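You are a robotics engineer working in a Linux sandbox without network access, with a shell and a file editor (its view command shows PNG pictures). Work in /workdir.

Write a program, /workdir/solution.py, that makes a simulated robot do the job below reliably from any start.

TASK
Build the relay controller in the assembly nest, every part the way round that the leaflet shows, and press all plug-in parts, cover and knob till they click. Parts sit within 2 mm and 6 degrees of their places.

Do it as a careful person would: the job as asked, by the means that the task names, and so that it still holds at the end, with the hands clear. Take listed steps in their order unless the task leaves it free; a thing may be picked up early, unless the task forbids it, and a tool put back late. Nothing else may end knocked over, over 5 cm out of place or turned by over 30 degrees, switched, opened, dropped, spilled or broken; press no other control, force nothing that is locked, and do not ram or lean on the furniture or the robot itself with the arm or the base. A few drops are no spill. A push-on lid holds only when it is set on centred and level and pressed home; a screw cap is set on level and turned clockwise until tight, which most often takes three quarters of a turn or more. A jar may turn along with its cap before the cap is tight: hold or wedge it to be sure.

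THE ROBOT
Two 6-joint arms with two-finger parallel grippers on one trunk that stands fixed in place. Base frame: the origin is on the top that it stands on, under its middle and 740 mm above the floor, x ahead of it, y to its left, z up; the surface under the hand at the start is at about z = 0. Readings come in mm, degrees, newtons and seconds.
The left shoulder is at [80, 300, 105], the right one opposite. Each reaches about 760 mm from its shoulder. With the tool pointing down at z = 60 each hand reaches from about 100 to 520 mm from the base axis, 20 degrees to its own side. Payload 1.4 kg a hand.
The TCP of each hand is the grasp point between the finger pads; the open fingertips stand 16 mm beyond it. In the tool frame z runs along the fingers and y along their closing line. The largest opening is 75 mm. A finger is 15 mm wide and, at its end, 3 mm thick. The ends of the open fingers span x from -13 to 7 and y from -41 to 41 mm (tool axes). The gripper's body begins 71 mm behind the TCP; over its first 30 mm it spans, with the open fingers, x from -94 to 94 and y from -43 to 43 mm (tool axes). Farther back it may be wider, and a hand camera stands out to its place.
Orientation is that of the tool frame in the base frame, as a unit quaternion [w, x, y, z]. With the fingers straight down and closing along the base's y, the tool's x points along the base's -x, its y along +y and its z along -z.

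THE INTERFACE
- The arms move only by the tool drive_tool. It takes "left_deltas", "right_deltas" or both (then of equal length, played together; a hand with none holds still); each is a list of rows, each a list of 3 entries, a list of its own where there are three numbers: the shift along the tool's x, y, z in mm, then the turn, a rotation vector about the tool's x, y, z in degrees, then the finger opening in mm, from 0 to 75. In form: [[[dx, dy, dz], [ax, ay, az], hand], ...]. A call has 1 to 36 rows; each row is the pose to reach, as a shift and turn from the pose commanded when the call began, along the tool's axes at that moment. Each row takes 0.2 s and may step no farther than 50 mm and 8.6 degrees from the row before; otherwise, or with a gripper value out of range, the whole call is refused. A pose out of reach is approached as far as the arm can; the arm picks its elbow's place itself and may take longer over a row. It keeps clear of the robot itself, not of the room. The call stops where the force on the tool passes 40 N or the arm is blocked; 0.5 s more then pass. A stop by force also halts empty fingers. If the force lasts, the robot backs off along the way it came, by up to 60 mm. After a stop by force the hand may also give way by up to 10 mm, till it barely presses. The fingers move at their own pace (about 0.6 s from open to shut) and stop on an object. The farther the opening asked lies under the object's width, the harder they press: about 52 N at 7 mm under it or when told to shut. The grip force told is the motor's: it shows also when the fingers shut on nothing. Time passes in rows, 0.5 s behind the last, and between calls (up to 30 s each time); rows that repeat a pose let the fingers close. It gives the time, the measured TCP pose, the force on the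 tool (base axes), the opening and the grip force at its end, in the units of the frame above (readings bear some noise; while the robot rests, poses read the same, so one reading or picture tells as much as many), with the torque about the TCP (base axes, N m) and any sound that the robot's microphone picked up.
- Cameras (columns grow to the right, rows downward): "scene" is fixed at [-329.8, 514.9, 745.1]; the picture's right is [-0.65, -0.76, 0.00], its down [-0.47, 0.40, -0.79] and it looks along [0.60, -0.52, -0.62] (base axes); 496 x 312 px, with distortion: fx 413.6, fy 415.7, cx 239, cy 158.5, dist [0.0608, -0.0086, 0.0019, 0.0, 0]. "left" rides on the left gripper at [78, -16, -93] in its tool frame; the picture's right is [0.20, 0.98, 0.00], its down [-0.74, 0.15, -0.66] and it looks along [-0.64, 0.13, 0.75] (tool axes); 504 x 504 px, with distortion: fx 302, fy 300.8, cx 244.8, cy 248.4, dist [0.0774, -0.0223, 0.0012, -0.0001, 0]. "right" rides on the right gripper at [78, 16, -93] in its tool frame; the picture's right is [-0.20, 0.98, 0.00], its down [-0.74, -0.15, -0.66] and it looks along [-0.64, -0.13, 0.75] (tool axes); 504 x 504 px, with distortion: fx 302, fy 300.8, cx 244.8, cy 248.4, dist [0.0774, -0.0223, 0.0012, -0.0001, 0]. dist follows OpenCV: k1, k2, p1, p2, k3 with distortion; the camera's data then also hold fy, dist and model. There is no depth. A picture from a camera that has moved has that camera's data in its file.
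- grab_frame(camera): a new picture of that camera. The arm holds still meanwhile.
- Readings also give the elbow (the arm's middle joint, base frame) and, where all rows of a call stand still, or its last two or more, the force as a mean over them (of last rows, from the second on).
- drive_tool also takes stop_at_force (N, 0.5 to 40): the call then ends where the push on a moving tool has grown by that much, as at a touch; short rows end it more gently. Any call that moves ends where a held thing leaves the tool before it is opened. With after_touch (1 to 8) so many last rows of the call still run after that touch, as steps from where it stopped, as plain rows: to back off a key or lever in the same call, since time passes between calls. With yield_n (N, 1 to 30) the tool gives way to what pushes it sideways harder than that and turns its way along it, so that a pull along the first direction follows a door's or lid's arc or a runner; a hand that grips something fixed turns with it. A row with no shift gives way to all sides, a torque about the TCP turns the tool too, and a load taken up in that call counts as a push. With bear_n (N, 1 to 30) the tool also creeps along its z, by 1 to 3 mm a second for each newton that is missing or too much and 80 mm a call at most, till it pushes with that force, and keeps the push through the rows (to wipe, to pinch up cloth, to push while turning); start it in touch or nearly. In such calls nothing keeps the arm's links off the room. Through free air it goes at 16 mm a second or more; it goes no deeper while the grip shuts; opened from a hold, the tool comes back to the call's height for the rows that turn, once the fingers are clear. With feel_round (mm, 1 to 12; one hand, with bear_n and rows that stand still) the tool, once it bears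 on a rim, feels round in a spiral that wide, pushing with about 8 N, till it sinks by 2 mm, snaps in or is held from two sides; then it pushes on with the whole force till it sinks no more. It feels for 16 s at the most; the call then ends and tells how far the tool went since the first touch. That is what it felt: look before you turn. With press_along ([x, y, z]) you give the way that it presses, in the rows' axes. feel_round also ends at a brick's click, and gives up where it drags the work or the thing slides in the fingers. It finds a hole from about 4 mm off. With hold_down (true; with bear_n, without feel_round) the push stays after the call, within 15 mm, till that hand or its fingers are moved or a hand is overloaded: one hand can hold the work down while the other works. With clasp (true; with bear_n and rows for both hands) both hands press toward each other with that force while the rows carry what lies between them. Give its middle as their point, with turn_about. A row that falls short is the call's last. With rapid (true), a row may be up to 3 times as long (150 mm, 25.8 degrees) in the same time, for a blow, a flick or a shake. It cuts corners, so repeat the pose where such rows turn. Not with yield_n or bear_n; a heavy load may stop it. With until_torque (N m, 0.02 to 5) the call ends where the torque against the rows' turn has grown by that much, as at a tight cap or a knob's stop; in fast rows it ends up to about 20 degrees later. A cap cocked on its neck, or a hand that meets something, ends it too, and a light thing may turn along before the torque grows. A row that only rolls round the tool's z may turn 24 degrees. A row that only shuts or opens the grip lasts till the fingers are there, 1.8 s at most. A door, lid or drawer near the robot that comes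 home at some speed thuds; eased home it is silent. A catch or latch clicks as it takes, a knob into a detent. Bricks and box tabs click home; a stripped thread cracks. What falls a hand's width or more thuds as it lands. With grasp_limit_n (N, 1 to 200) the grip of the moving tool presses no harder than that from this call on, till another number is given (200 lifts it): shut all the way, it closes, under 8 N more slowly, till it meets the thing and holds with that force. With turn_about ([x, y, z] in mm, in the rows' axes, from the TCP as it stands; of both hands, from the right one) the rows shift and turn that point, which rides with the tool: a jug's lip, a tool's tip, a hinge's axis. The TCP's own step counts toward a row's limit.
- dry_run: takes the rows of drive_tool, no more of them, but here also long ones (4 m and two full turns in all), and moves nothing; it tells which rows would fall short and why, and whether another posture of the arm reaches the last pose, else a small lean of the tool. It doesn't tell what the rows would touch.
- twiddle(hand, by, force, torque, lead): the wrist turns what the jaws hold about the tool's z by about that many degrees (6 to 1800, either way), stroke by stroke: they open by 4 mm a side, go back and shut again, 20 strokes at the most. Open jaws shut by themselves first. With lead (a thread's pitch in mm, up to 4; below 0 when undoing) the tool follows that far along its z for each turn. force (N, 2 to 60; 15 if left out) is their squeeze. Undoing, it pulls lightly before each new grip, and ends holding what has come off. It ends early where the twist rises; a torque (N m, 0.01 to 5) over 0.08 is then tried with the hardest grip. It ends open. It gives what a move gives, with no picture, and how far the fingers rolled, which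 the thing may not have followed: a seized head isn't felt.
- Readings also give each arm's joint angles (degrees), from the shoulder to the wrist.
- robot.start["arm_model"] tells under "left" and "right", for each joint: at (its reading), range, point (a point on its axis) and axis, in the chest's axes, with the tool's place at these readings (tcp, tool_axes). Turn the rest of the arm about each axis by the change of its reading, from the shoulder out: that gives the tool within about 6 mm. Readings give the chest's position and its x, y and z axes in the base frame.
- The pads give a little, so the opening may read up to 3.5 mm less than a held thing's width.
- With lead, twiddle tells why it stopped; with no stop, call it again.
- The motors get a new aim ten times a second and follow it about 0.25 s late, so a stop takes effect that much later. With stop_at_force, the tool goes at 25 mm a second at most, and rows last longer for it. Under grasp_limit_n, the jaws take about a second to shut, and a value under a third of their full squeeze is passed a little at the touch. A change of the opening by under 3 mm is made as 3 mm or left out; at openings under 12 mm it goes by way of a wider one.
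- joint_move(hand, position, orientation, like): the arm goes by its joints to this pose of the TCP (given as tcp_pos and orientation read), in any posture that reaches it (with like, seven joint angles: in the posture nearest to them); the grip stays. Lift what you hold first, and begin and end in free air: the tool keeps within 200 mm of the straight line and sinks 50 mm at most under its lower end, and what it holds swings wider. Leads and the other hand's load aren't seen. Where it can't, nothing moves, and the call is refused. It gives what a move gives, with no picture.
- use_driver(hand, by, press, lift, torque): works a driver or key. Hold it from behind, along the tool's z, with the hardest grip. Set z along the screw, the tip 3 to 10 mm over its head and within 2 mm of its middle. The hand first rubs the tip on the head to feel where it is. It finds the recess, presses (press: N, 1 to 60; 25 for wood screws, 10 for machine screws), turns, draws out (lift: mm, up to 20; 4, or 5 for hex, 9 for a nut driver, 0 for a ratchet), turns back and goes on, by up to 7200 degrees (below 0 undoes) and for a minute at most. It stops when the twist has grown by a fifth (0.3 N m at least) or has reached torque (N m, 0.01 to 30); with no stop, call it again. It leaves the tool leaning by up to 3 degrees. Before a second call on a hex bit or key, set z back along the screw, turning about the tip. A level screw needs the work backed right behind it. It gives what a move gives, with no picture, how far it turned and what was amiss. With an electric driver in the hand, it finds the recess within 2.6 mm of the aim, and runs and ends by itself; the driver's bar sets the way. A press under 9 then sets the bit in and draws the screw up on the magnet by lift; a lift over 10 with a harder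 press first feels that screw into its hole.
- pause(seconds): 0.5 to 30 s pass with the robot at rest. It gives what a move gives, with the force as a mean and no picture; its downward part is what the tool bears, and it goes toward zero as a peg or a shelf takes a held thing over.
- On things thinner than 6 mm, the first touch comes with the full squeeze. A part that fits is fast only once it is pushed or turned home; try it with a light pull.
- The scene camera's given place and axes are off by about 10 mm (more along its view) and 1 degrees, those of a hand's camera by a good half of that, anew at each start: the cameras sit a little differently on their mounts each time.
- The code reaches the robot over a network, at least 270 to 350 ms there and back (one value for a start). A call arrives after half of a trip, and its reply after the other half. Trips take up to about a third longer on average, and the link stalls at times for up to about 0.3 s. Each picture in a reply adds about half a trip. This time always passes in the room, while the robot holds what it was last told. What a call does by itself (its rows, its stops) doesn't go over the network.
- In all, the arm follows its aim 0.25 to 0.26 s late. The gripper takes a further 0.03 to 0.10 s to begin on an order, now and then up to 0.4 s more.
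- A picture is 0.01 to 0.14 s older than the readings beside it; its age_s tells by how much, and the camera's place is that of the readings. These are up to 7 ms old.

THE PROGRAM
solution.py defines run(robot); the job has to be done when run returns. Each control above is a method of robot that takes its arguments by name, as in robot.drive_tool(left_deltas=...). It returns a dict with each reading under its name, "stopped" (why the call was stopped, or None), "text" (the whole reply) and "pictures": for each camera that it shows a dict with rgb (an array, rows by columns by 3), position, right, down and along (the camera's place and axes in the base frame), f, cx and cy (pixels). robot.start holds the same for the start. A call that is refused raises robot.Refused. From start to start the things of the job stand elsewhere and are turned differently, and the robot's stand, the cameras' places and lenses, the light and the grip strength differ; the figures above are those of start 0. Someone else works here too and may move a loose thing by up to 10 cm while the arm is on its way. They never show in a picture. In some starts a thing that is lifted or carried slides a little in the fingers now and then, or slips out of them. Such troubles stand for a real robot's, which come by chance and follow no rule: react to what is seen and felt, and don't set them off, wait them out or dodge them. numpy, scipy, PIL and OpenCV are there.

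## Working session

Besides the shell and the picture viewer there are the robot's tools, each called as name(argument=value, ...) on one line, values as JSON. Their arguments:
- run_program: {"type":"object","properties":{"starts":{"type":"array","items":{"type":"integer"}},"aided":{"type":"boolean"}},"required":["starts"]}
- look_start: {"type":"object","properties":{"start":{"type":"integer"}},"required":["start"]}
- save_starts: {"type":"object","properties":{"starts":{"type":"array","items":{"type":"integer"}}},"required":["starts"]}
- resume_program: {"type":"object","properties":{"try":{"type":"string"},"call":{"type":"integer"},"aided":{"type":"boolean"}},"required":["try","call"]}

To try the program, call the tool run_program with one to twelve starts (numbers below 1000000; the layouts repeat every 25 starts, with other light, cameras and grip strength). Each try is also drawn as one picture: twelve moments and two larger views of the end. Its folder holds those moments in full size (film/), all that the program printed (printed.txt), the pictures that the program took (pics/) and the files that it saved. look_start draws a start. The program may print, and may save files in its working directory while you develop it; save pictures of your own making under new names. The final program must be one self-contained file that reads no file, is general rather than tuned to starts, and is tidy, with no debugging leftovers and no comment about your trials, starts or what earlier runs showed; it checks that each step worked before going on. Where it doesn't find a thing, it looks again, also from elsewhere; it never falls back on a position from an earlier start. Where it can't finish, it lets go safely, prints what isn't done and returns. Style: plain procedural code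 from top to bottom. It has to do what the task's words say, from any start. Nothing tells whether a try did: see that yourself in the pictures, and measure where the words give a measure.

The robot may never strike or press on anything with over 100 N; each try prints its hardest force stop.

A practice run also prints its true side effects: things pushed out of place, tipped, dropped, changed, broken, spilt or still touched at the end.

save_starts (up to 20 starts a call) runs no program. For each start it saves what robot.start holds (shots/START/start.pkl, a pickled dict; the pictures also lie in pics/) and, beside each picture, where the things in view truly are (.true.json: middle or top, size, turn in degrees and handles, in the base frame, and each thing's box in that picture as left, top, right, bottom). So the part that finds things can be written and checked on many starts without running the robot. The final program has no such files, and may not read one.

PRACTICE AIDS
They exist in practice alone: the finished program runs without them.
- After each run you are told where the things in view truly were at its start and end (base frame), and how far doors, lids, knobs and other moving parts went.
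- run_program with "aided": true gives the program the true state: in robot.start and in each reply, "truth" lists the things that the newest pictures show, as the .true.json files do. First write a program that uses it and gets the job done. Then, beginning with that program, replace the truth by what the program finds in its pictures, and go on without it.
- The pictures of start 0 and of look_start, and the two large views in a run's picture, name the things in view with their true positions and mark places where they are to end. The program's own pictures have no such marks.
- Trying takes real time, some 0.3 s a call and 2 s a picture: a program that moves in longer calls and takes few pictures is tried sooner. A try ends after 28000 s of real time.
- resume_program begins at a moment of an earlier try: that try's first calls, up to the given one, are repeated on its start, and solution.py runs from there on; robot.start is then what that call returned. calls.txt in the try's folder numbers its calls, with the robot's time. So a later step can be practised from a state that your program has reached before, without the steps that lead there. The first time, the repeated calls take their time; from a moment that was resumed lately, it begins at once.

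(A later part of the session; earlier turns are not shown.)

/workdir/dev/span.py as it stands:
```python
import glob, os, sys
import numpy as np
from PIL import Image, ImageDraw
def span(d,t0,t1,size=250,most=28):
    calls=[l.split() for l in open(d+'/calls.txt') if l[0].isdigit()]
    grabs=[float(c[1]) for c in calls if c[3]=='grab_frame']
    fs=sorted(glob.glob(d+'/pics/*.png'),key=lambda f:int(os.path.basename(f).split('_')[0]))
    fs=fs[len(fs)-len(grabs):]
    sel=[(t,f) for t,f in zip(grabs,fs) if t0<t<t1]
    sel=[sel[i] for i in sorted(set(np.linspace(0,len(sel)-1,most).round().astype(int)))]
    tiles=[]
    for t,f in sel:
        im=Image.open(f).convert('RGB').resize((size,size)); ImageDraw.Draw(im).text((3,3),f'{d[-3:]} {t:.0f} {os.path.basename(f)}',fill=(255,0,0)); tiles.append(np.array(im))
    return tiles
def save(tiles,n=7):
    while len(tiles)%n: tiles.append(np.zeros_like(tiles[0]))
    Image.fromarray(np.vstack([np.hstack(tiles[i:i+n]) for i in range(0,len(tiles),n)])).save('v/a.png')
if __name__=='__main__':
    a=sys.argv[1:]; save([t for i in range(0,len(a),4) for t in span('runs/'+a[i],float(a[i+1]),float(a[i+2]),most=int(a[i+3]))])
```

View /workdir/v/b.png

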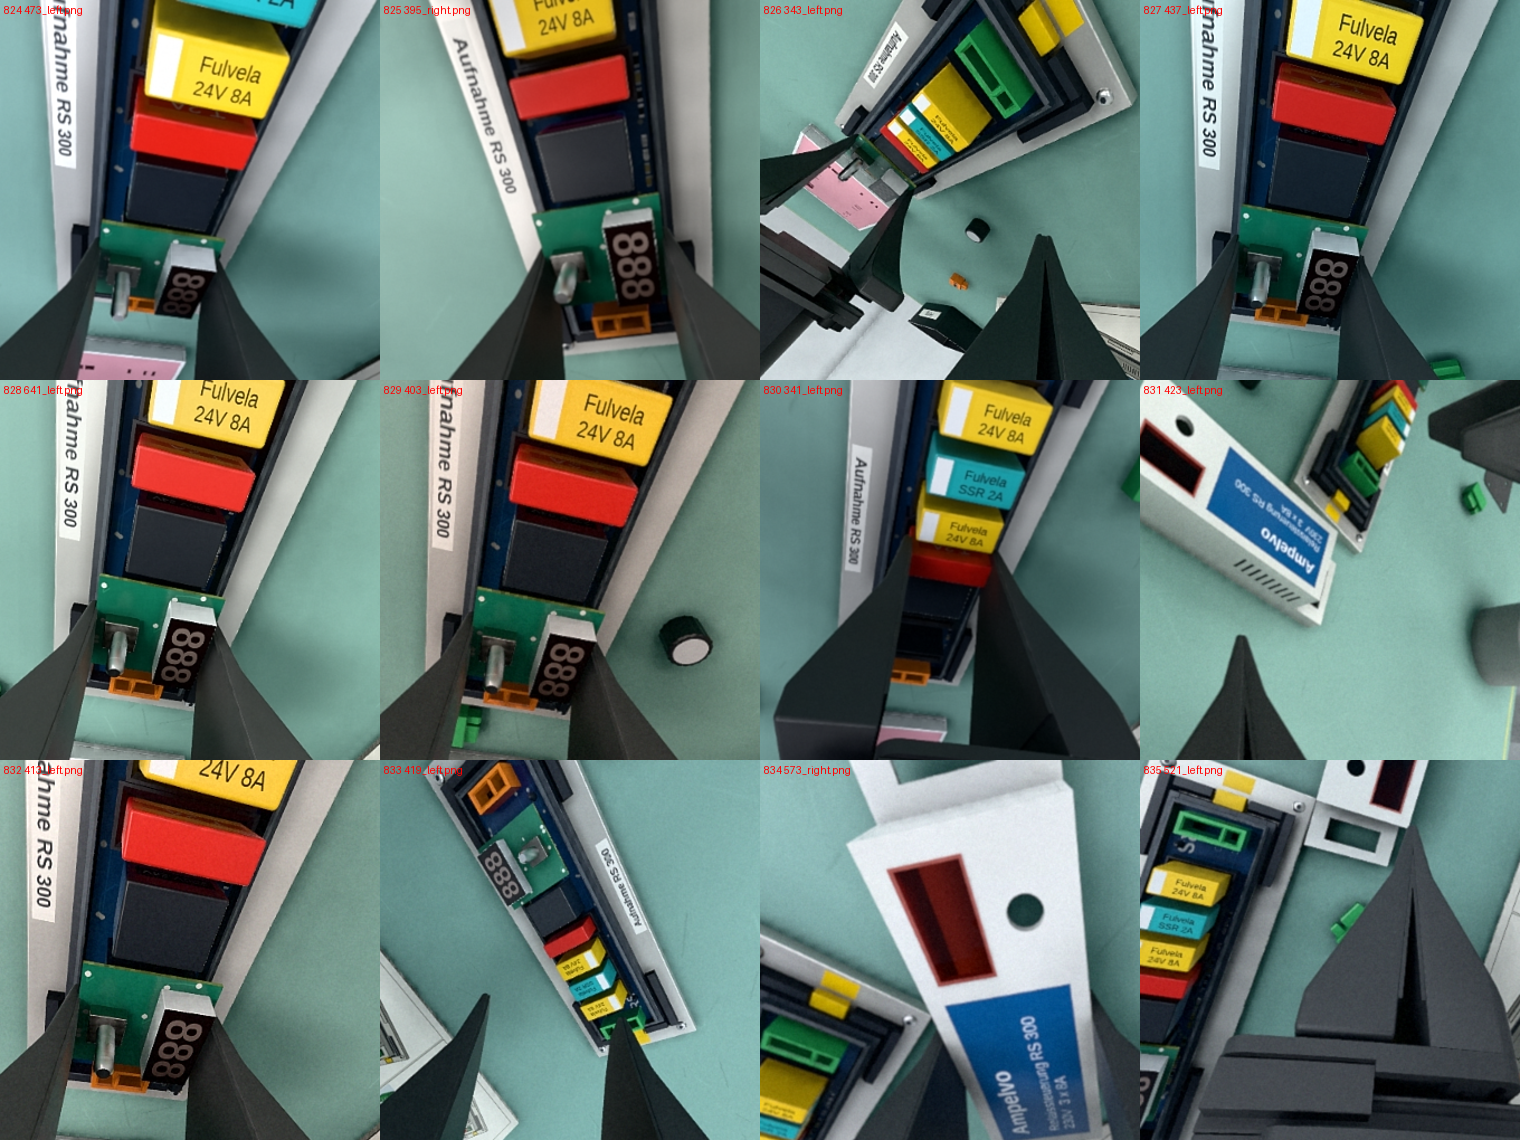

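View /workdir/v/a.png

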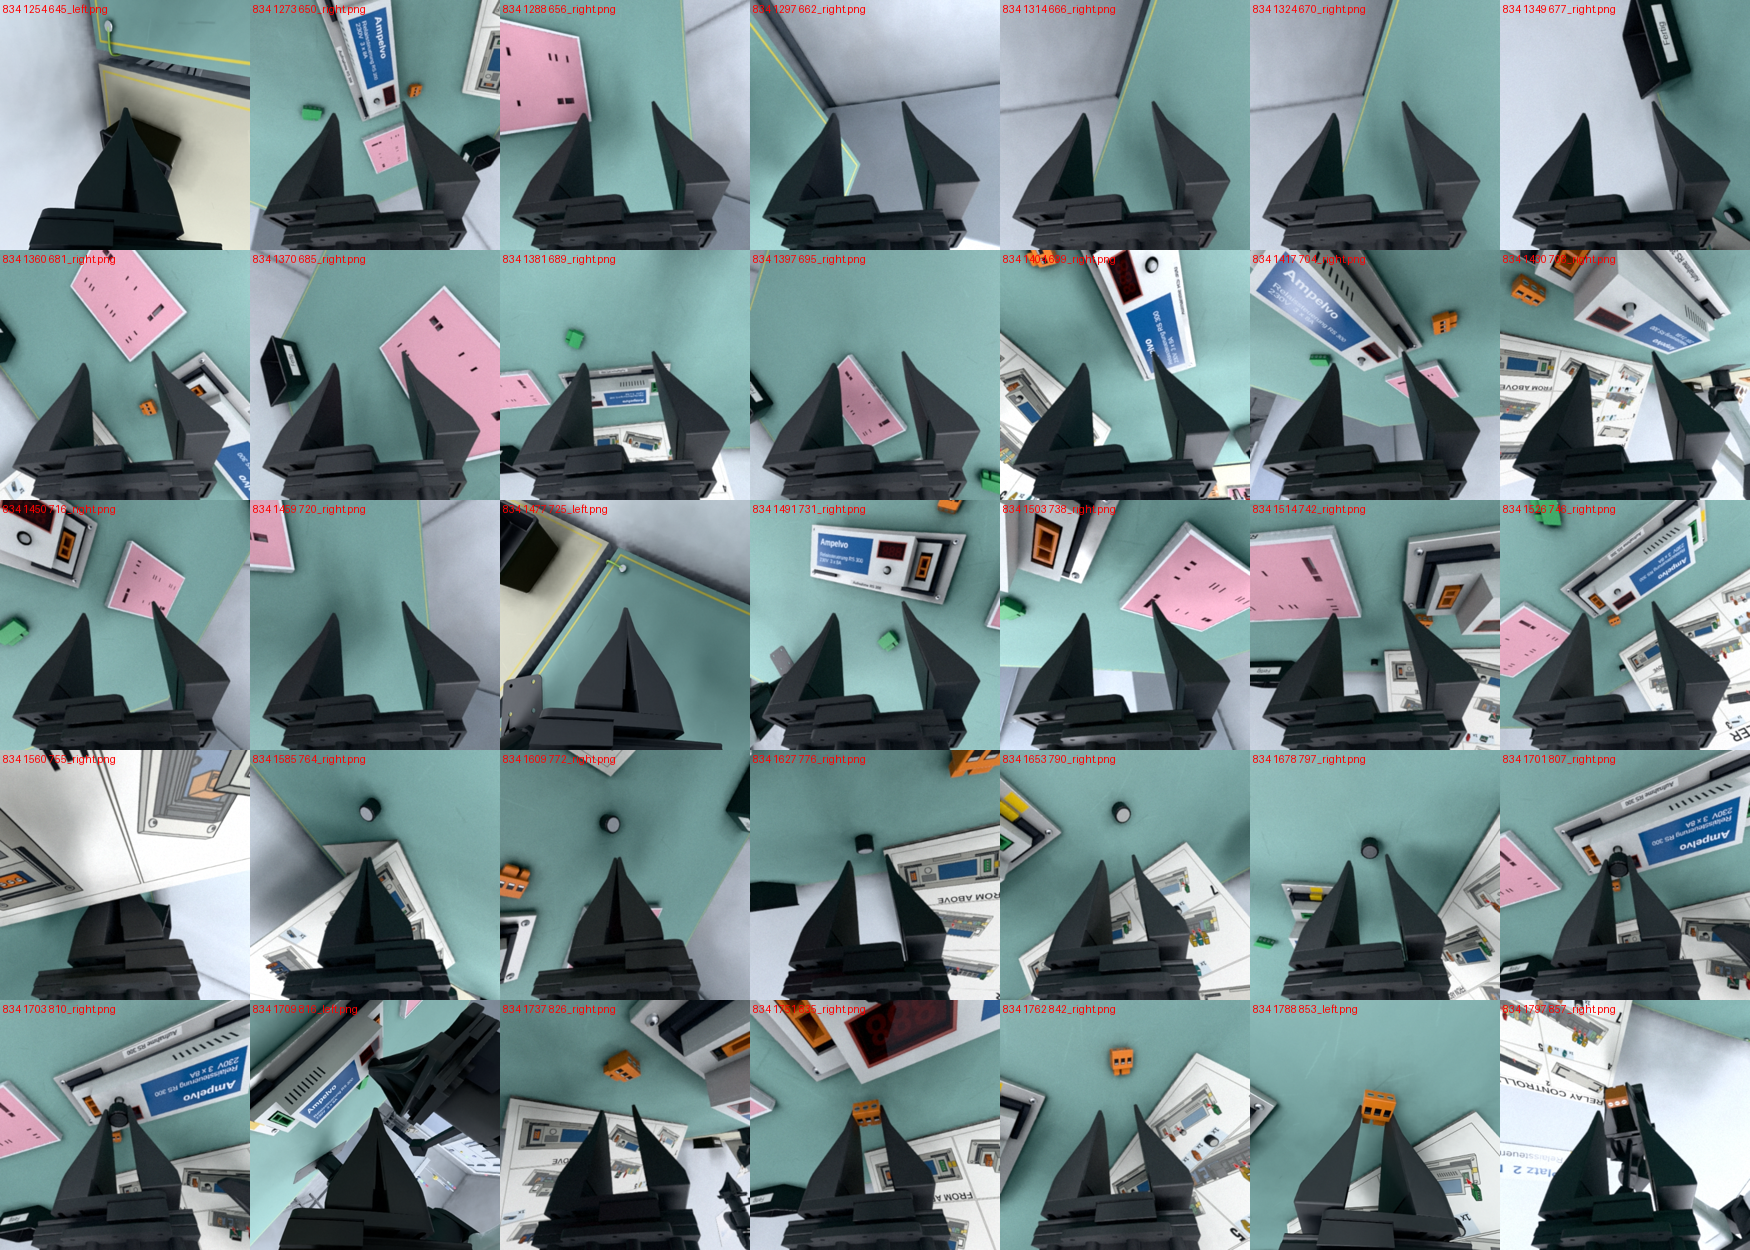

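run_program(starts=[836,837,838,839,840,841,842,843,844,845,846,847])

```text
start 836: the program ran to its end; ended at 912 s after 482 calls; force stops 0; side effects: none; picture: runs/037_start836/film.png
truly, at the start (base frame, mm): dark grey housing base middle [166.0, 37.0, 7.0], turned -114.0 degrees; blue main board middle [288.0, 227.0, 13.0], turned -85.0 degrees; yellow plug-in relay middle [532.0, -452.0, 7.0], turned 25.0 degrees; teal plug-in relay middle [432.0, -484.0, 7.0], turned -96.0 degrees; yellow plug-in relay middle [398.0, -368.0, 7.0], turned -12.0 degrees; red fuse carrier middle [201.0, -197.0, 5.0], turned 126.0 degrees; green terminal plug middle [220.0, -122.0, 7.0], turned -43.0 degrees; orange terminal plug middle [98.0, -115.0, 7.0], turned -68.0 degrees; small display board middle [423.0, -269.0, 18.0], turned -145.0 degrees; pale grey housing cover middle [456.0, 218.0, 20.0], turned -92.0 degrees; black knob middle [417.0, -45.0, 8.0], turned -46.0 degrees; foam kit tray middle [300.0, -340.0, 7.0], turned -90.0 degrees; controller leaflet middle [609.0, -29.0, 133.0], turned -91.0 degrees; finished goods bin middle [635.0, -570.0, 30.0], turned -90.0 degrees
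truly, at the end (base frame, mm): dark grey housing base middle [305.0, -66.0, 15.0], turned -90.0 degrees; blue main board middle [305.0, -70.0, 27.0], turned -90.0 degrees; green terminal plug middle [305.0, 18.0, 38.0], turned -90.0 degrees; orange terminal plug middle [305.0, -158.0, 38.0], turned -90.0 degrees; pale grey housing cover middle [305.0, -70.0, 37.0], turned -90.0 degrees; black knob middle [293.0, -118.0, 64.0], turned 49.0 degrees; foam kit tray middle [300.0, -340.0, 7.0], turned -90.0 degrees
The relay controller is built.

start 837: the program ran to its end; ended at 1024 s after 526 calls; force stops 0; side effects: none; picture: runs/037_start837/film.png
truly, at the start (base frame, mm): dark grey housing base middle [216.0, 305.0, 7.0], turned 96.0 degrees; blue main board middle [268.0, 552.0, 13.0], turned -66.0 degrees; yellow plug-in relay middle [142.0, -99.0, 7.0], turned 46.0 degrees; teal plug-in relay middle [334.0, 135.0, 24.0], turned 88.0 degrees; red fuse carrier middle [450.0, -94.0, 5.0], turned 28.0 degrees; green terminal plug middle [115.0, 185.0, 7.0], turned 69.0 degrees; orange terminal plug middle [430.0, 257.0, 7.0], turned -170.0 degrees; small display board middle [81.0, 111.0, 18.0], turned 4.0 degrees; pale grey housing cover middle [540.0, 592.0, 20.0], turned 165.0 degrees; black knob middle [435.0, 125.0, 8.0], turned 143.0 degrees; controller leaflet middle [585.0, 232.0, 133.0], turned -89.0 degrees; finished goods bin middle [635.0, -270.0, 30.0], turned -90.0 degrees; foam kit tray middle [300.0, -40.0, 7.0], turned -90.0 degrees
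truly, at the end (base frame, mm): dark grey housing base middle [305.0, 235.0, 15.0], turned -90.0 degrees; blue main board middle [305.0, 230.0, 27.0], turned -90.0 degrees; green terminal plug middle [306.0, 318.0, 38.0], turned -90.0 degrees; orange terminal plug middle [305.0, 142.0, 38.0], turned -90.0 degrees; pale grey housing cover middle [305.0, 230.0, 37.0], turned -90.0 degrees; black knob middle [293.0, 182.0, 64.0], turned 140.0 degrees; foam kit tray middle [300.0, -40.0, 7.0], turned -90.0 degrees; controller leaflet middle [585.0, 232.0, 133.0], turned -89.0 degrees
The relay controller is built.

start 838: the program ran to its end; ended at 1226 s after 640 calls; force stops 0; side effects: none; picture: runs/037_start838/film.png
truly, at the start (base frame, mm): dark grey housing base middle [90.0, 127.0, 7.0], turned 163.0 degrees; blue main board middle [361.0, 247.0, 13.0], turned -93.0 degrees; yellow plug-in relay middle [417.0, -346.0, 7.0], turned -132.0 degrees; teal plug-in relay middle [197.0, -304.0, 7.0], turned 28.0 degrees; yellow plug-in relay middle [453.0, -82.0, 7.0], turned 139.0 degrees; red fuse carrier middle [348.0, -67.0, 13.0], turned -20.0 degrees; green terminal plug middle [212.0, 3.0, 7.0], turned 0.0 degrees; orange terminal plug middle [440.0, -231.0, 7.0], turned -25.0 degrees; small display board middle [487.0, -453.0, 18.0], turned -86.0 degrees; pale grey housing cover middle [441.0, 197.0, 20.0], turned -86.0 degrees; black knob middle [535.0, -336.0, 8.0], turned 87.0 degrees; foam kit tray middle [300.0, -340.0, 7.0], turned -90.0 degrees; controller leaflet middle [606.0, -90.0, 133.0], turned -88.0 degrees; finished goods bin middle [635.0, -570.0, 30.0], turned -90.0 degrees
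truly, at the end (base frame, mm): dark grey housing base middle [305.0, -65.0, 15.0], turned -90.0 degrees; blue main board middle [305.0, -70.0, 27.0], turned -90.0 degrees; green terminal plug middle [306.0, 18.0, 38.0], turned -90.0 degrees; orange terminal plug middle [305.0, -158.0, 38.0], turned -89.0 degrees; pale grey housing cover middle [305.0, -70.0, 37.0], turned -90.0 degrees; black knob middle [293.0, -118.0, 64.0], turned 95.0 degrees; foam kit tray middle [300.0, -340.0, 7.0], turned -90.0 degrees
The relay controller is built.

start 839: the program ran to its end; ended at 1233 s after 645 calls; force stops 0; side effects: none; picture: runs/037_start839/film.png
truly, at the start (base frame, mm): dark grey housing base middle [313.0, 410.0, 7.0], turned 72.0 degrees; blue main board middle [614.0, 331.0, 13.0], turned -131.0 degrees; yellow plug-in relay middle [399.0, 108.0, 13.0], turned -45.0 degrees; teal plug-in relay middle [140.0, 169.0, 7.0], turned -174.0 degrees; yellow plug-in relay middle [288.0, 210.0, 7.0], turned 178.0 degrees; red fuse carrier middle [223.0, 244.0, 5.0], turned 34.0 degrees; green terminal plug middle [353.0, 284.0, 7.0], turned -155.0 degrees; orange terminal plug middle [355.0, -5.0, 7.0], turned -138.0 degrees; small display board middle [549.0, 100.0, 18.0], turned -33.0 degrees; pale grey housing cover middle [709.0, 204.0, 20.0], turned -151.0 degrees; black knob middle [239.0, -97.0, 8.0], turned 91.0 degrees; finished goods bin middle [258.0, -428.0, 30.0], turned -135.0 degrees; controller leaflet middle [534.0, -125.0, 133.0], turned -134.0 degrees; foam kit tray middle [184.0, -28.0, 7.0], turned -135.0 degrees
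truly, at the end (base frame, mm): dark grey housing base middle [381.0, 163.0, 15.0], turned -135.0 degrees; blue main board middle [378.0, 160.0, 27.0], turned -135.0 degrees; green terminal plug middle [440.0, 222.0, 38.0], turned -135.0 degrees; orange terminal plug middle [316.0, 97.0, 38.0], turned -135.0 degrees; pale grey housing cover middle [378.0, 160.0, 37.0], turned -135.0 degrees; black knob middle [336.0, 134.0, 64.0], turned -116.0 degrees; finished goods bin middle [258.0, -428.0, 30.0], turned -135.0 degrees; foam kit tray middle [184.0, -28.0, 7.0], turned -135.0 degrees; controller leaflet middle [534.0, -125.0, 133.0], turned -134.0 degrees
The relay controller is built.

start 840: the program ran to its end; ended at 2501 s after 1255 calls; force stops 1, the hardest at 40 N; side effects: none; picture: runs/037_start840/film.png
truly, at the start (base frame, mm): dark grey housing base middle [268.0, 382.0, 7.0], turned -134.0 degrees; blue main board middle [128.0, 129.0, 13.0], turned 57.0 degrees; yellow plug-in relay middle [544.0, -253.0, 7.0], turned -7.0 degrees; teal plug-in relay middle [425.0, 23.0, 7.0], turned 14.0 degrees; yellow plug-in relay middle [446.0, -192.0, 7.0], turned -16.0 degrees; red fuse carrier middle [416.0, -60.0, 5.0], turned -43.0 degrees; green terminal plug middle [145.0, -239.0, 7.0], turned -100.0 degrees; orange terminal plug middle [159.0, -22.0, 7.0], turned 28.0 degrees; small display board middle [278.0, -406.0, 18.0], turned -27.0 degrees; pale grey housing cover middle [456.0, 355.0, 20.0], turned -105.0 degrees; black knob middle [414.0, -289.0, 8.0], turned 127.0 degrees; foam kit tray middle [300.0, -240.0, 7.0], turned -90.0 degrees; finished goods bin middle [635.0, -470.0, 30.0], turned -90.0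 degrees; controller leaflet middle [591.0, 18.0, 133.0], turned -92.0 degrees
truly, at the end (base frame, mm): dark grey housing base middle [305.0, 34.0, 15.0], turned -90.0 degrees; blue main board middle [306.0, 29.0, 27.0], turned -90.0 degrees; yellow plug-in relay middle [541.0, -254.0, 7.0], turned -7.0 degrees; teal plug-in relay middle [305.0, 70.0, 31.0], turned -90.0 degrees; yellow plug-in relay middle [306.0, 88.0, 31.0], turned -90.0 degrees; red fuse carrier middle [416.0, -60.0, 5.0], turned -43.0 degrees; green terminal plug middle [145.0, -239.0, 7.0], turned -100.0 degrees; orange terminal plug middle [159.0, -22.0, 7.0], turned 28.0 degrees; small display board middle [278.0, -406.0, 18.0], turned -27.0 degrees; pale grey housing cover middle [456.0, 355.0, 20.0], turned -105.0 degrees; black knob middle [414.0, -289.0, 8.0], turned 127.0 degrees; foam kit tray middle [300.0, -240.0, 7.0], turned -90.0 degrees
Attempt 1 at the second yellow relay failed: the left arm was stopped on its way: stopped in row 31 (left hand): the force on the tool passed its limit at 40 N (the readings are from after the stop); the commanded pose is now the measured one
Attempt 2 at the second yellow relay failed: the second yellow relay can't be found
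Attempt 3 at the second yellow relay failed: the second yellow relay can't be found
Attempt 4 at the second yellow relay failed: the second yellow relay can't be found
Attempt 5 at the second yellow relay failed: the second yellow relay can't be found
Attempt 6 at the second yellow relay failed: the second yellow relay can't be found
Attempt 7 at the second yellow relay failed: the second yellow relay isn't where it was
Attempt 8 at the second yellow relay failed: the second yellow relay can't be found
Attempt 9 at the second yellow relay failed: the second yellow relay can't be found
Attempt 10 at the second yellow relay failed: the second yellow relay can't be found
Not built in: second yellow relay, fuse, display, cover, knob, orange plug, green plug

start 841: the program ran to its end; ended at 1281 s after 706 calls; force stops 1, the hardest at 40 N; side effects: none; picture: runs/037_start841/film.png
truly, at the start (base frame, mm): dark grey housing base middle [315.0, 413.0, 7.0], turned -2.0 degrees; blue main board middle [603.0, 363.0, 13.0], turned -137.0 degrees; yellow plug-in relay middle [313.0, -142.0, 7.0], turned -50.0 degrees; teal plug-in relay middle [6.0, 97.0, 7.0], turned -180.0 degrees; yellow plug-in relay middle [412.0, -3.0, 7.0], turned 89.0 degrees; red fuse carrier middle [283.0, 252.0, 5.0], turned -81.0 degrees; green terminal plug middle [291.0, -73.0, 7.0], turned 16.0 degrees; orange terminal plug middle [327.0, -11.0, 7.0], turned 173.0 degrees; small display board middle [481.0, 114.0, 18.0], turned 152.0 degrees; pale grey housing cover middle [665.0, 295.0, 20.0], turned -148.0 degrees; black knob middle [188.0, -171.0, 8.0], turned -100.0 degrees; finished goods bin middle [258.0, -428.0, 30.0], turned -135.0 degrees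; foam kit tray middle [184.0, -28.0, 7.0], turned -135.0 degrees; controller leaflet middle [580.0, -54.0, 133.0], turned -136.0 degrees
truly, at the end (base frame, mm): dark grey housing base middle [381.0, 163.0, 15.0], turned -135.0 degrees; green terminal plug middle [440.0, 222.0, 38.0], turned -135.0 degrees; pale grey housing cover middle [378.0, 160.0, 37.0], turned -135.0 degrees; black knob middle [336.0, 134.0, 64.0], turned 78.0 degrees; finished goods bin middle [258.0, -428.0, 30.0], turned -135.0 degrees; foam kit tray middle [184.0, -28.0, 7.0], turned -135.0 degrees
Attempt 1 at the teal relay failed: the teal relay doesn't go in
The relay controller is built.

start 842: the program ran to its end; ended at 1282 s after 654 calls; force stops 0; side effects: none; picture: runs/037_start842/film.png
truly, at the start (base frame, mm): dark grey housing base middle [366.0, 347.0, 7.0], turned 167.0 degrees; blue main board middle [637.0, 308.0, 13.0], turned -146.0 degrees; yellow plug-in relay middle [338.0, 125.0, 15.0], turned 3.0 degrees; teal plug-in relay middle [477.0, 125.0, 7.0], turned 130.0 degrees; yellow plug-in relay middle [185.0, 122.0, 7.0], turned 72.0 degrees; red fuse carrier middle [295.0, -84.0, 5.0], turned -42.0 degrees; green terminal plug middle [430.0, 64.0, 7.0], turned -120.0 degrees; orange terminal plug middle [342.0, -51.0, 7.0], turned -128.0 degrees; small display board middle [398.0, -15.0, 18.0], turned -53.0 degrees; pale grey housing cover middle [805.0, 235.0, 20.0], turned 69.0 degrees; black knob middle [252.0, 115.0, 8.0], turned 140.0 degrees; finished goods bin middle [258.0, -428.0, 30.0], turned -135.0 degrees; foam kit tray middle [184.0, -28.0, 7.0], turned -135.0 degrees; controller leaflet middle [558.0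, -88.0, 133.0], turned -133.0 degrees
truly, at the end (base frame, mm): dark grey housing base middle [382.0, 162.0, 15.0], turned -135.0 degrees; blue main board middle [379.0, 159.0, 27.0], turned -135.0 degrees; green terminal plug middle [441.0, 221.0, 38.0], turned -135.0 degrees; orange terminal plug middle [317.0, 96.0, 38.0], turned -135.0 degrees; pale grey housing cover middle [379.0, 159.0, 37.0], turned -135.0 degrees; black knob middle [336.0, 133.0, 64.0], turned -161.0 degrees; finished goods bin middle [258.0, -428.0, 30.0], turned -135.0 degrees; foam kit tray middle [184.0, -28.0, 7.0], turned -135.0 degrees
The relay controller is built.

start 843: the program ran to its end; ended at 1166 s after 635 calls; force stops 0; side effects: none; picture: runs/037_start843/film.png
truly, at the start (base frame, mm): dark grey housing base middle [475.0, 429.0, 7.0], turned -63.0 degrees; blue main board middle [618.0, 335.0, 13.0], turned 46.0 degrees; yellow plug-in relay middle [406.0, 61.0, 7.0], turned 38.0 degrees; teal plug-in relay middle [344.0, -226.0, 7.0], turned 24.0 degrees; yellow plug-in relay middle [250.0, 7.0, 7.0], turned 140.0 degrees; red fuse carrier middle [363.0, -66.0, 5.0], turned -141.0 degrees; green terminal plug middle [529.0, 171.0, 7.0], turned 33.0 degrees; orange terminal plug middle [23.0, 97.0, 7.0], turned -47.0 degrees; small display board middle [322.0, 269.0, 18.0], turned -30.0 degrees; pale grey housing cover middle [783.0, 263.0, 20.0], turned -149.0 degrees; black knob middle [230.0, -191.0, 8.0], turned 71.0 degrees; finished goods bin middle [258.0, -428.0, 30.0], turned -135.0 degrees; foam kit tray middle [167.0, -80.0, 7.0], turned -136.0 degrees; controller leaflet middle [607.0, -57.0, 133.0], turned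 -135.0 degrees
truly, at the end (base frame, mm): dark grey housing base middle [382.0, 162.0, 15.0], turned -135.0 degrees; blue main board middle [379.0, 159.0, 27.0], turned -135.0 degrees; green terminal plug middle [441.0, 222.0, 38.0], turned -134.0 degrees; orange terminal plug middle [317.0, 97.0, 38.0], turned -134.0 degrees; pale grey housing cover middle [379.0, 159.0, 37.0], turned -135.0 degrees; black knob middle [337.0, 133.0, 64.0], turned 132.0 degrees; finished goods bin middle [258.0, -428.0, 30.0], turned -135.0 degrees; foam kit tray middle [167.0, -80.0, 7.0], turned -136.0 degrees
The relay controller is built.

start 844: the program ran to its end; ended at 1071 s after 570 calls; force stops 0; side effects: none; picture: runs/037_start844/film.png
truly, at the start (base frame, mm): dark grey housing base middle [169.0, 77.0, 7.0], turned 88.0 degrees; blue main board middle [327.0, 427.0, 13.0], turned -65.0 degrees; yellow plug-in relay middle [421.0, 234.0, 7.0], turned 60.0 degrees; teal plug-in relay middle [243.0, 91.0, 10.0], turned -180.0 degrees; yellow plug-in relay middle [392.0, 101.0, 7.0], turned -13.0 degrees; red fuse carrier middle [360.0, -299.0, 5.0], turned 38.0 degrees; green terminal plug middle [466.0, -157.0, 7.0], turned -56.0 degrees; orange terminal plug middle [255.0, -341.0, 7.0], turned 135.0 degrees; small display board middle [491.0, -232.0, 18.0], turned 40.0 degrees; pale grey housing cover middle [445.0, 451.0, 20.0], turned 97.0 degrees; black knob middle [205.0, -126.0, 8.0], turned -136.0 degrees; foam kit tray middle [300.0, -140.0, 7.0], turned -90.0 degrees; controller leaflet middle [588.0, 109.0, 133.0], turned -91.0 degrees; finished goods bin middle [635.0, -370.0, 30.0], turned -90.0 degrees
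truly, at the end (base frame, mm): dark grey housing base middle [305.0, 135.0, 15.0], turned -90.0 degrees; blue main board middle [305.0, 130.0, 27.0], turned -90.0 degrees; green terminal plug middle [306.0, 218.0, 38.0], turned -89.0 degrees; orange terminal plug middle [305.0, 42.0, 38.0], turned -90.0 degrees; pale grey housing cover middle [305.0, 130.0, 37.0], turned -90.0 degrees; black knob middle [293.0, 82.0, 64.0], turned 85.0 degrees; foam kit tray middle [300.0, -140.0, 7.0], turned -90.0 degrees
The relay controller is built.

start 845: the program ran to its end; ended at 1109 s after 579 calls; force stops 0; side effects: none; picture: runs/037_start845/film.png
truly, at the start (base frame, mm): dark grey housing base middle [178.0, 241.0, 7.0], turned -79.0 degrees; blue main board middle [338.0, 288.0, 13.0], turned -90.0 degrees; yellow plug-in relay middle [572.0, -299.0, 7.0], turned -69.0 degrees; yellow plug-in relay middle [94.0, -82.0, 7.0], turned 5.0 degrees; red fuse carrier middle [92.0, -146.0, 5.0], turned 103.0 degrees; green terminal plug middle [437.0, -168.0, 7.0], turned 133.0 degrees; orange terminal plug middle [150.0, -243.0, 7.0], turned 85.0 degrees; small display board middle [152.0, 17.0, 18.0], turned 69.0 degrees; pale grey housing cover middle [455.0, 220.0, 20.0], turned 89.0 degrees; black knob middle [343.0, -111.0, 8.0], turned 95.0 degrees; foam kit tray middle [300.0, -240.0, 7.0], turned -90.0 degrees; finished goods bin middle [635.0, -470.0, 30.0], turned -90.0 degrees; controller leaflet middle [608.0, 17.0, 133.0], turned -89.0 degrees
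truly, at the end (base frame, mm): dark grey housing base middle [305.0, 35.0, 15.0], turned -90.0 degrees; green terminal plug middle [305.0, 118.0, 38.0], turned -90.0 degrees; orange terminal plug middle [305.0, -58.0, 38.0], turned -89.0 degrees; pale grey housing cover middle [305.0, 30.0, 37.0], turned -90.0 degrees; black knob middle [293.0, -18.0, 64.0], turned -89.0 degrees; foam kit tray middle [300.0, -240.0, 7.0], turned -90.0 degrees
The relay controller is built.

start 846: the program ran to its end; ended at 1350 s after 758 calls; force stops 0; side effects: none; picture: runs/037_start846/film.png
truly, at the start (base frame, mm): dark grey housing base middle [296.0, 404.0, 7.0], turned -47.0 degrees; blue main board middle [576.0, 290.0, 13.0], turned 48.0 degrees; yellow plug-in relay middle [410.0, 62.0, 7.0], turned -169.0 degrees; teal plug-in relay middle [238.0, 278.0, 7.0], turned 122.0 degrees; yellow plug-in relay middle [69.0, -158.0, 7.0], turned -130.0 degrees; red fuse carrier middle [98.0, -121.0, 5.0], turned -128.0 degrees; green terminal plug middle [343.0, -14.0, 7.0], turned 54.0 degrees; orange terminal plug middle [296.0, -118.0, 7.0], turned -145.0 degrees; small display board middle [203.0, 146.0, 18.0], turned 78.0 degrees; pale grey housing cover middle [797.0, 282.0, 20.0], turned 102.0 degrees; black knob middle [237.0, -108.0, 8.0], turned -161.0 degrees; finished goods bin middle [258.0, -428.0, 30.0], turned -135.0 degrees; foam kit tray middle [184.0, -28.0, 7.0], turned -135.0 degrees; controller leaflet middle [589.0, -50.0, 133.0], turned -132.0 degrees
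truly, at the end (base frame, mm): dark grey housing base middle [382.0, 162.0, 15.0], turned -135.0 degrees; green terminal plug middle [441.0, 221.0, 38.0], turned -135.0 degrees; orange terminal plug middle [316.0, 96.0, 38.0], turned -135.0 degrees; pale grey housing cover middle [379.0, 159.0, 37.0], turned -135.0 degrees; black knob middle [336.0, 133.0, 64.0], turned -86.0 degrees; finished goods bin middle [258.0, -428.0, 30.0], turned -135.0 degrees; foam kit tray middle [184.0, -28.0, 7.0], turned -135.0 degrees
Attempt 1 at the base failed: the base doesn't go in
The relay controller is built.

start 847: the program ran to its end; ended at 1074 s after 617 calls; force stops 0; side effects: none; picture: runs/037_start847/film.png
truly, at the start (base frame, mm): dark grey housing base middle [149.0, 143.0, 7.0], turned 170.0 degrees; blue main board middle [350.0, 210.0, 13.0], turned -90.0 degrees; yellow plug-in relay middle [512.0, -471.0, 7.0], turned -48.0 degrees; teal plug-in relay middle [458.0, -30.0, 7.0], turned 63.0 degrees; yellow plug-in relay middle [418.0, -112.0, 7.0], turned 76.0 degrees; red fuse carrier middle [378.0, -51.0, 5.0], turned -38.0 degrees; green terminal plug middle [399.0, 6.0, 7.0], turned -2.0 degrees; orange terminal plug middle [388.0, -496.0, 7.0], turned 7.0 degrees; small display board middle [417.0, -394.0, 18.0], turned -166.0 degrees; pale grey housing cover middle [495.0, 267.0, 20.0], turned -131.0 degrees; black knob middle [216.0, -142.0, 8.0], turned 37.0 degrees; foam kit tray middle [300.0, -340.0, 7.0], turned -90.0 degrees; controller leaflet middle [602.0, -113.0, 133.0], turned -88.0 degrees; finished goods bin middle [635.0, -570.0, 30.0], turned -90.0 degrees
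truly, at the end (base frame, mm): dark grey housing base middle [305.0, -66.0, 15.0], turned -90.0 degrees; blue main board middle [306.0, -70.0, 27.0], turned -90.0 degrees; green terminal plug middle [305.0, 18.0, 38.0], turned -91.0 degrees; orange terminal plug middle [306.0, -158.0, 38.0], turned -89.0 degrees; pale grey housing cover middle [305.0, -70.0, 37.0], turned -90.0 degrees; black knob middle [294.0, -118.0, 64.0], turned 160.0 degrees; foam kit tray middle [300.0, -340.0, 7.0], turned -90.0 degrees
Attempt 1 at the board failed: the board slipped out of the fingers
Attempt 2 at the board failed: the left arm was stopped on its way: stopped in row 4 (left hand): the held thing left the tool; the commanded pose is now the measured one
Attempt 3 at the board failed: the board slipped out of the fingers
The relay controller is built.
```

```bash
cd /workdir; cat runs/037_start840/printed.txt | head -20 | cut -c1-250; awk '$2>330 && $2<520' runs/037_start840/calls.txt | sed 's/ s drive_tool/ d/; s/ s grab_frame/ G/; s/ s joint_move/ J/' | tr '\n' '|'; python dev/span.py 037_start840 380 600 35
```

```text
Attempt 1 at the second yellow relay failed: the left arm was stopped on its way: stopped in row 31 (left hand): the force on the tool passed its limit at 40 N (the readings are from after the stop); the commanded pose is now the measured one
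Attempt 2 at the second yellow relay failed: the second yellow relay can't be found
Attempt 3 at the second yellow relay failed: the second yellow relay can't be found
Attempt 4 at the second yellow relay failed: the second yellow relay can't be found
Attempt 5 at the second yellow relay failed: the second yellow relay can't be found
Attempt 6 at the second yellow relay failed: the second yellow relay can't be found
Attempt 7 at the second yellow relay failed: the second yellow relay isn't where it was
Attempt 8 at the second yellow relay failed: the second yellow relay can't be found
Attempt 9 at the second yellow relay failed: the second yellow relay can't be found
Attempt 10 at the second yellow relay failed: the second yellow relay can't be found
Not built in: second yellow relay, fuse, display, cover, knob, orange plug, green plug
194 331.5 d|195 332.6 J|196 332.9 G|197 333.5 G|198 335.3 d|199 335.7 G|200 336.2 G|201 338.1 d|202 339.1 d|203 340.2 d|204 341.3 d|205 342.4 d|206 343.5 d|207 344.6 d|208 346.3 d|209 346.6 G|210 347.2 G|211 351.6 d|212 352.6 J|213 354.2 d|214 355.5 d|215 360.4 d|216 363.6 d|217 363.9 G|218 367.9 d|219 368.3 G|220 373.1 d|221 376.9 d|222 377.3 G|223 379.2 d|224 380.6 d|225 382.2 d|226 383.3 d|227 384.7 d|228 385.1 G|229 389.2 d|230 389.5 G|231 394.5 d|232 394.9 G|233 396.4 d|234 397.9 d|235 399.3 d|236 400.4 d|237 401.6 d|238 403.1 d|239 403.4 G|240 407.0 d|241 410.3 d|242 415.1 d|243 415.4 G|244 416.0 G|245 417.9 d|246 419.0 d|247 419.4 G|248 419.9 G|249 421.9 d|250 422.9 d|251 424.0 d|252 425.6 d|253 426.0 G|254 426.6 G|255 431.0 d|256 432.1 J|257 432.4 G|258 433.0 G|259 435.0 d|260 435.4 G|261 435.9 G|262 437.7 d|263 438.8 d|264 440.4 d|265 440.8 G|266 441.4 G|267 445.8 d|268 446.9 J|269 448.1 d|270 449.4 d|271 453.9 d|272 461.4 d|273 462.5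 J|274 464.7 d|275 465.8 J|276 467.5 d|277 468.6 J|278 469.8 d|279 470.8 J|280 473.7 d|281 474.1 G|282 476.6 d|283 477.0 G|284 480.7 d|285 481.1 G|286 485.6 d|287 492.4 d|288 492.8 G|289 499.1 d|290 499.5 G|291 504.3 d|292 504.6 G|293 508.3 d|294 508.7 G|295 512.0 d|296 512.4 G|297 515.7 d|298 516.0 G|
```

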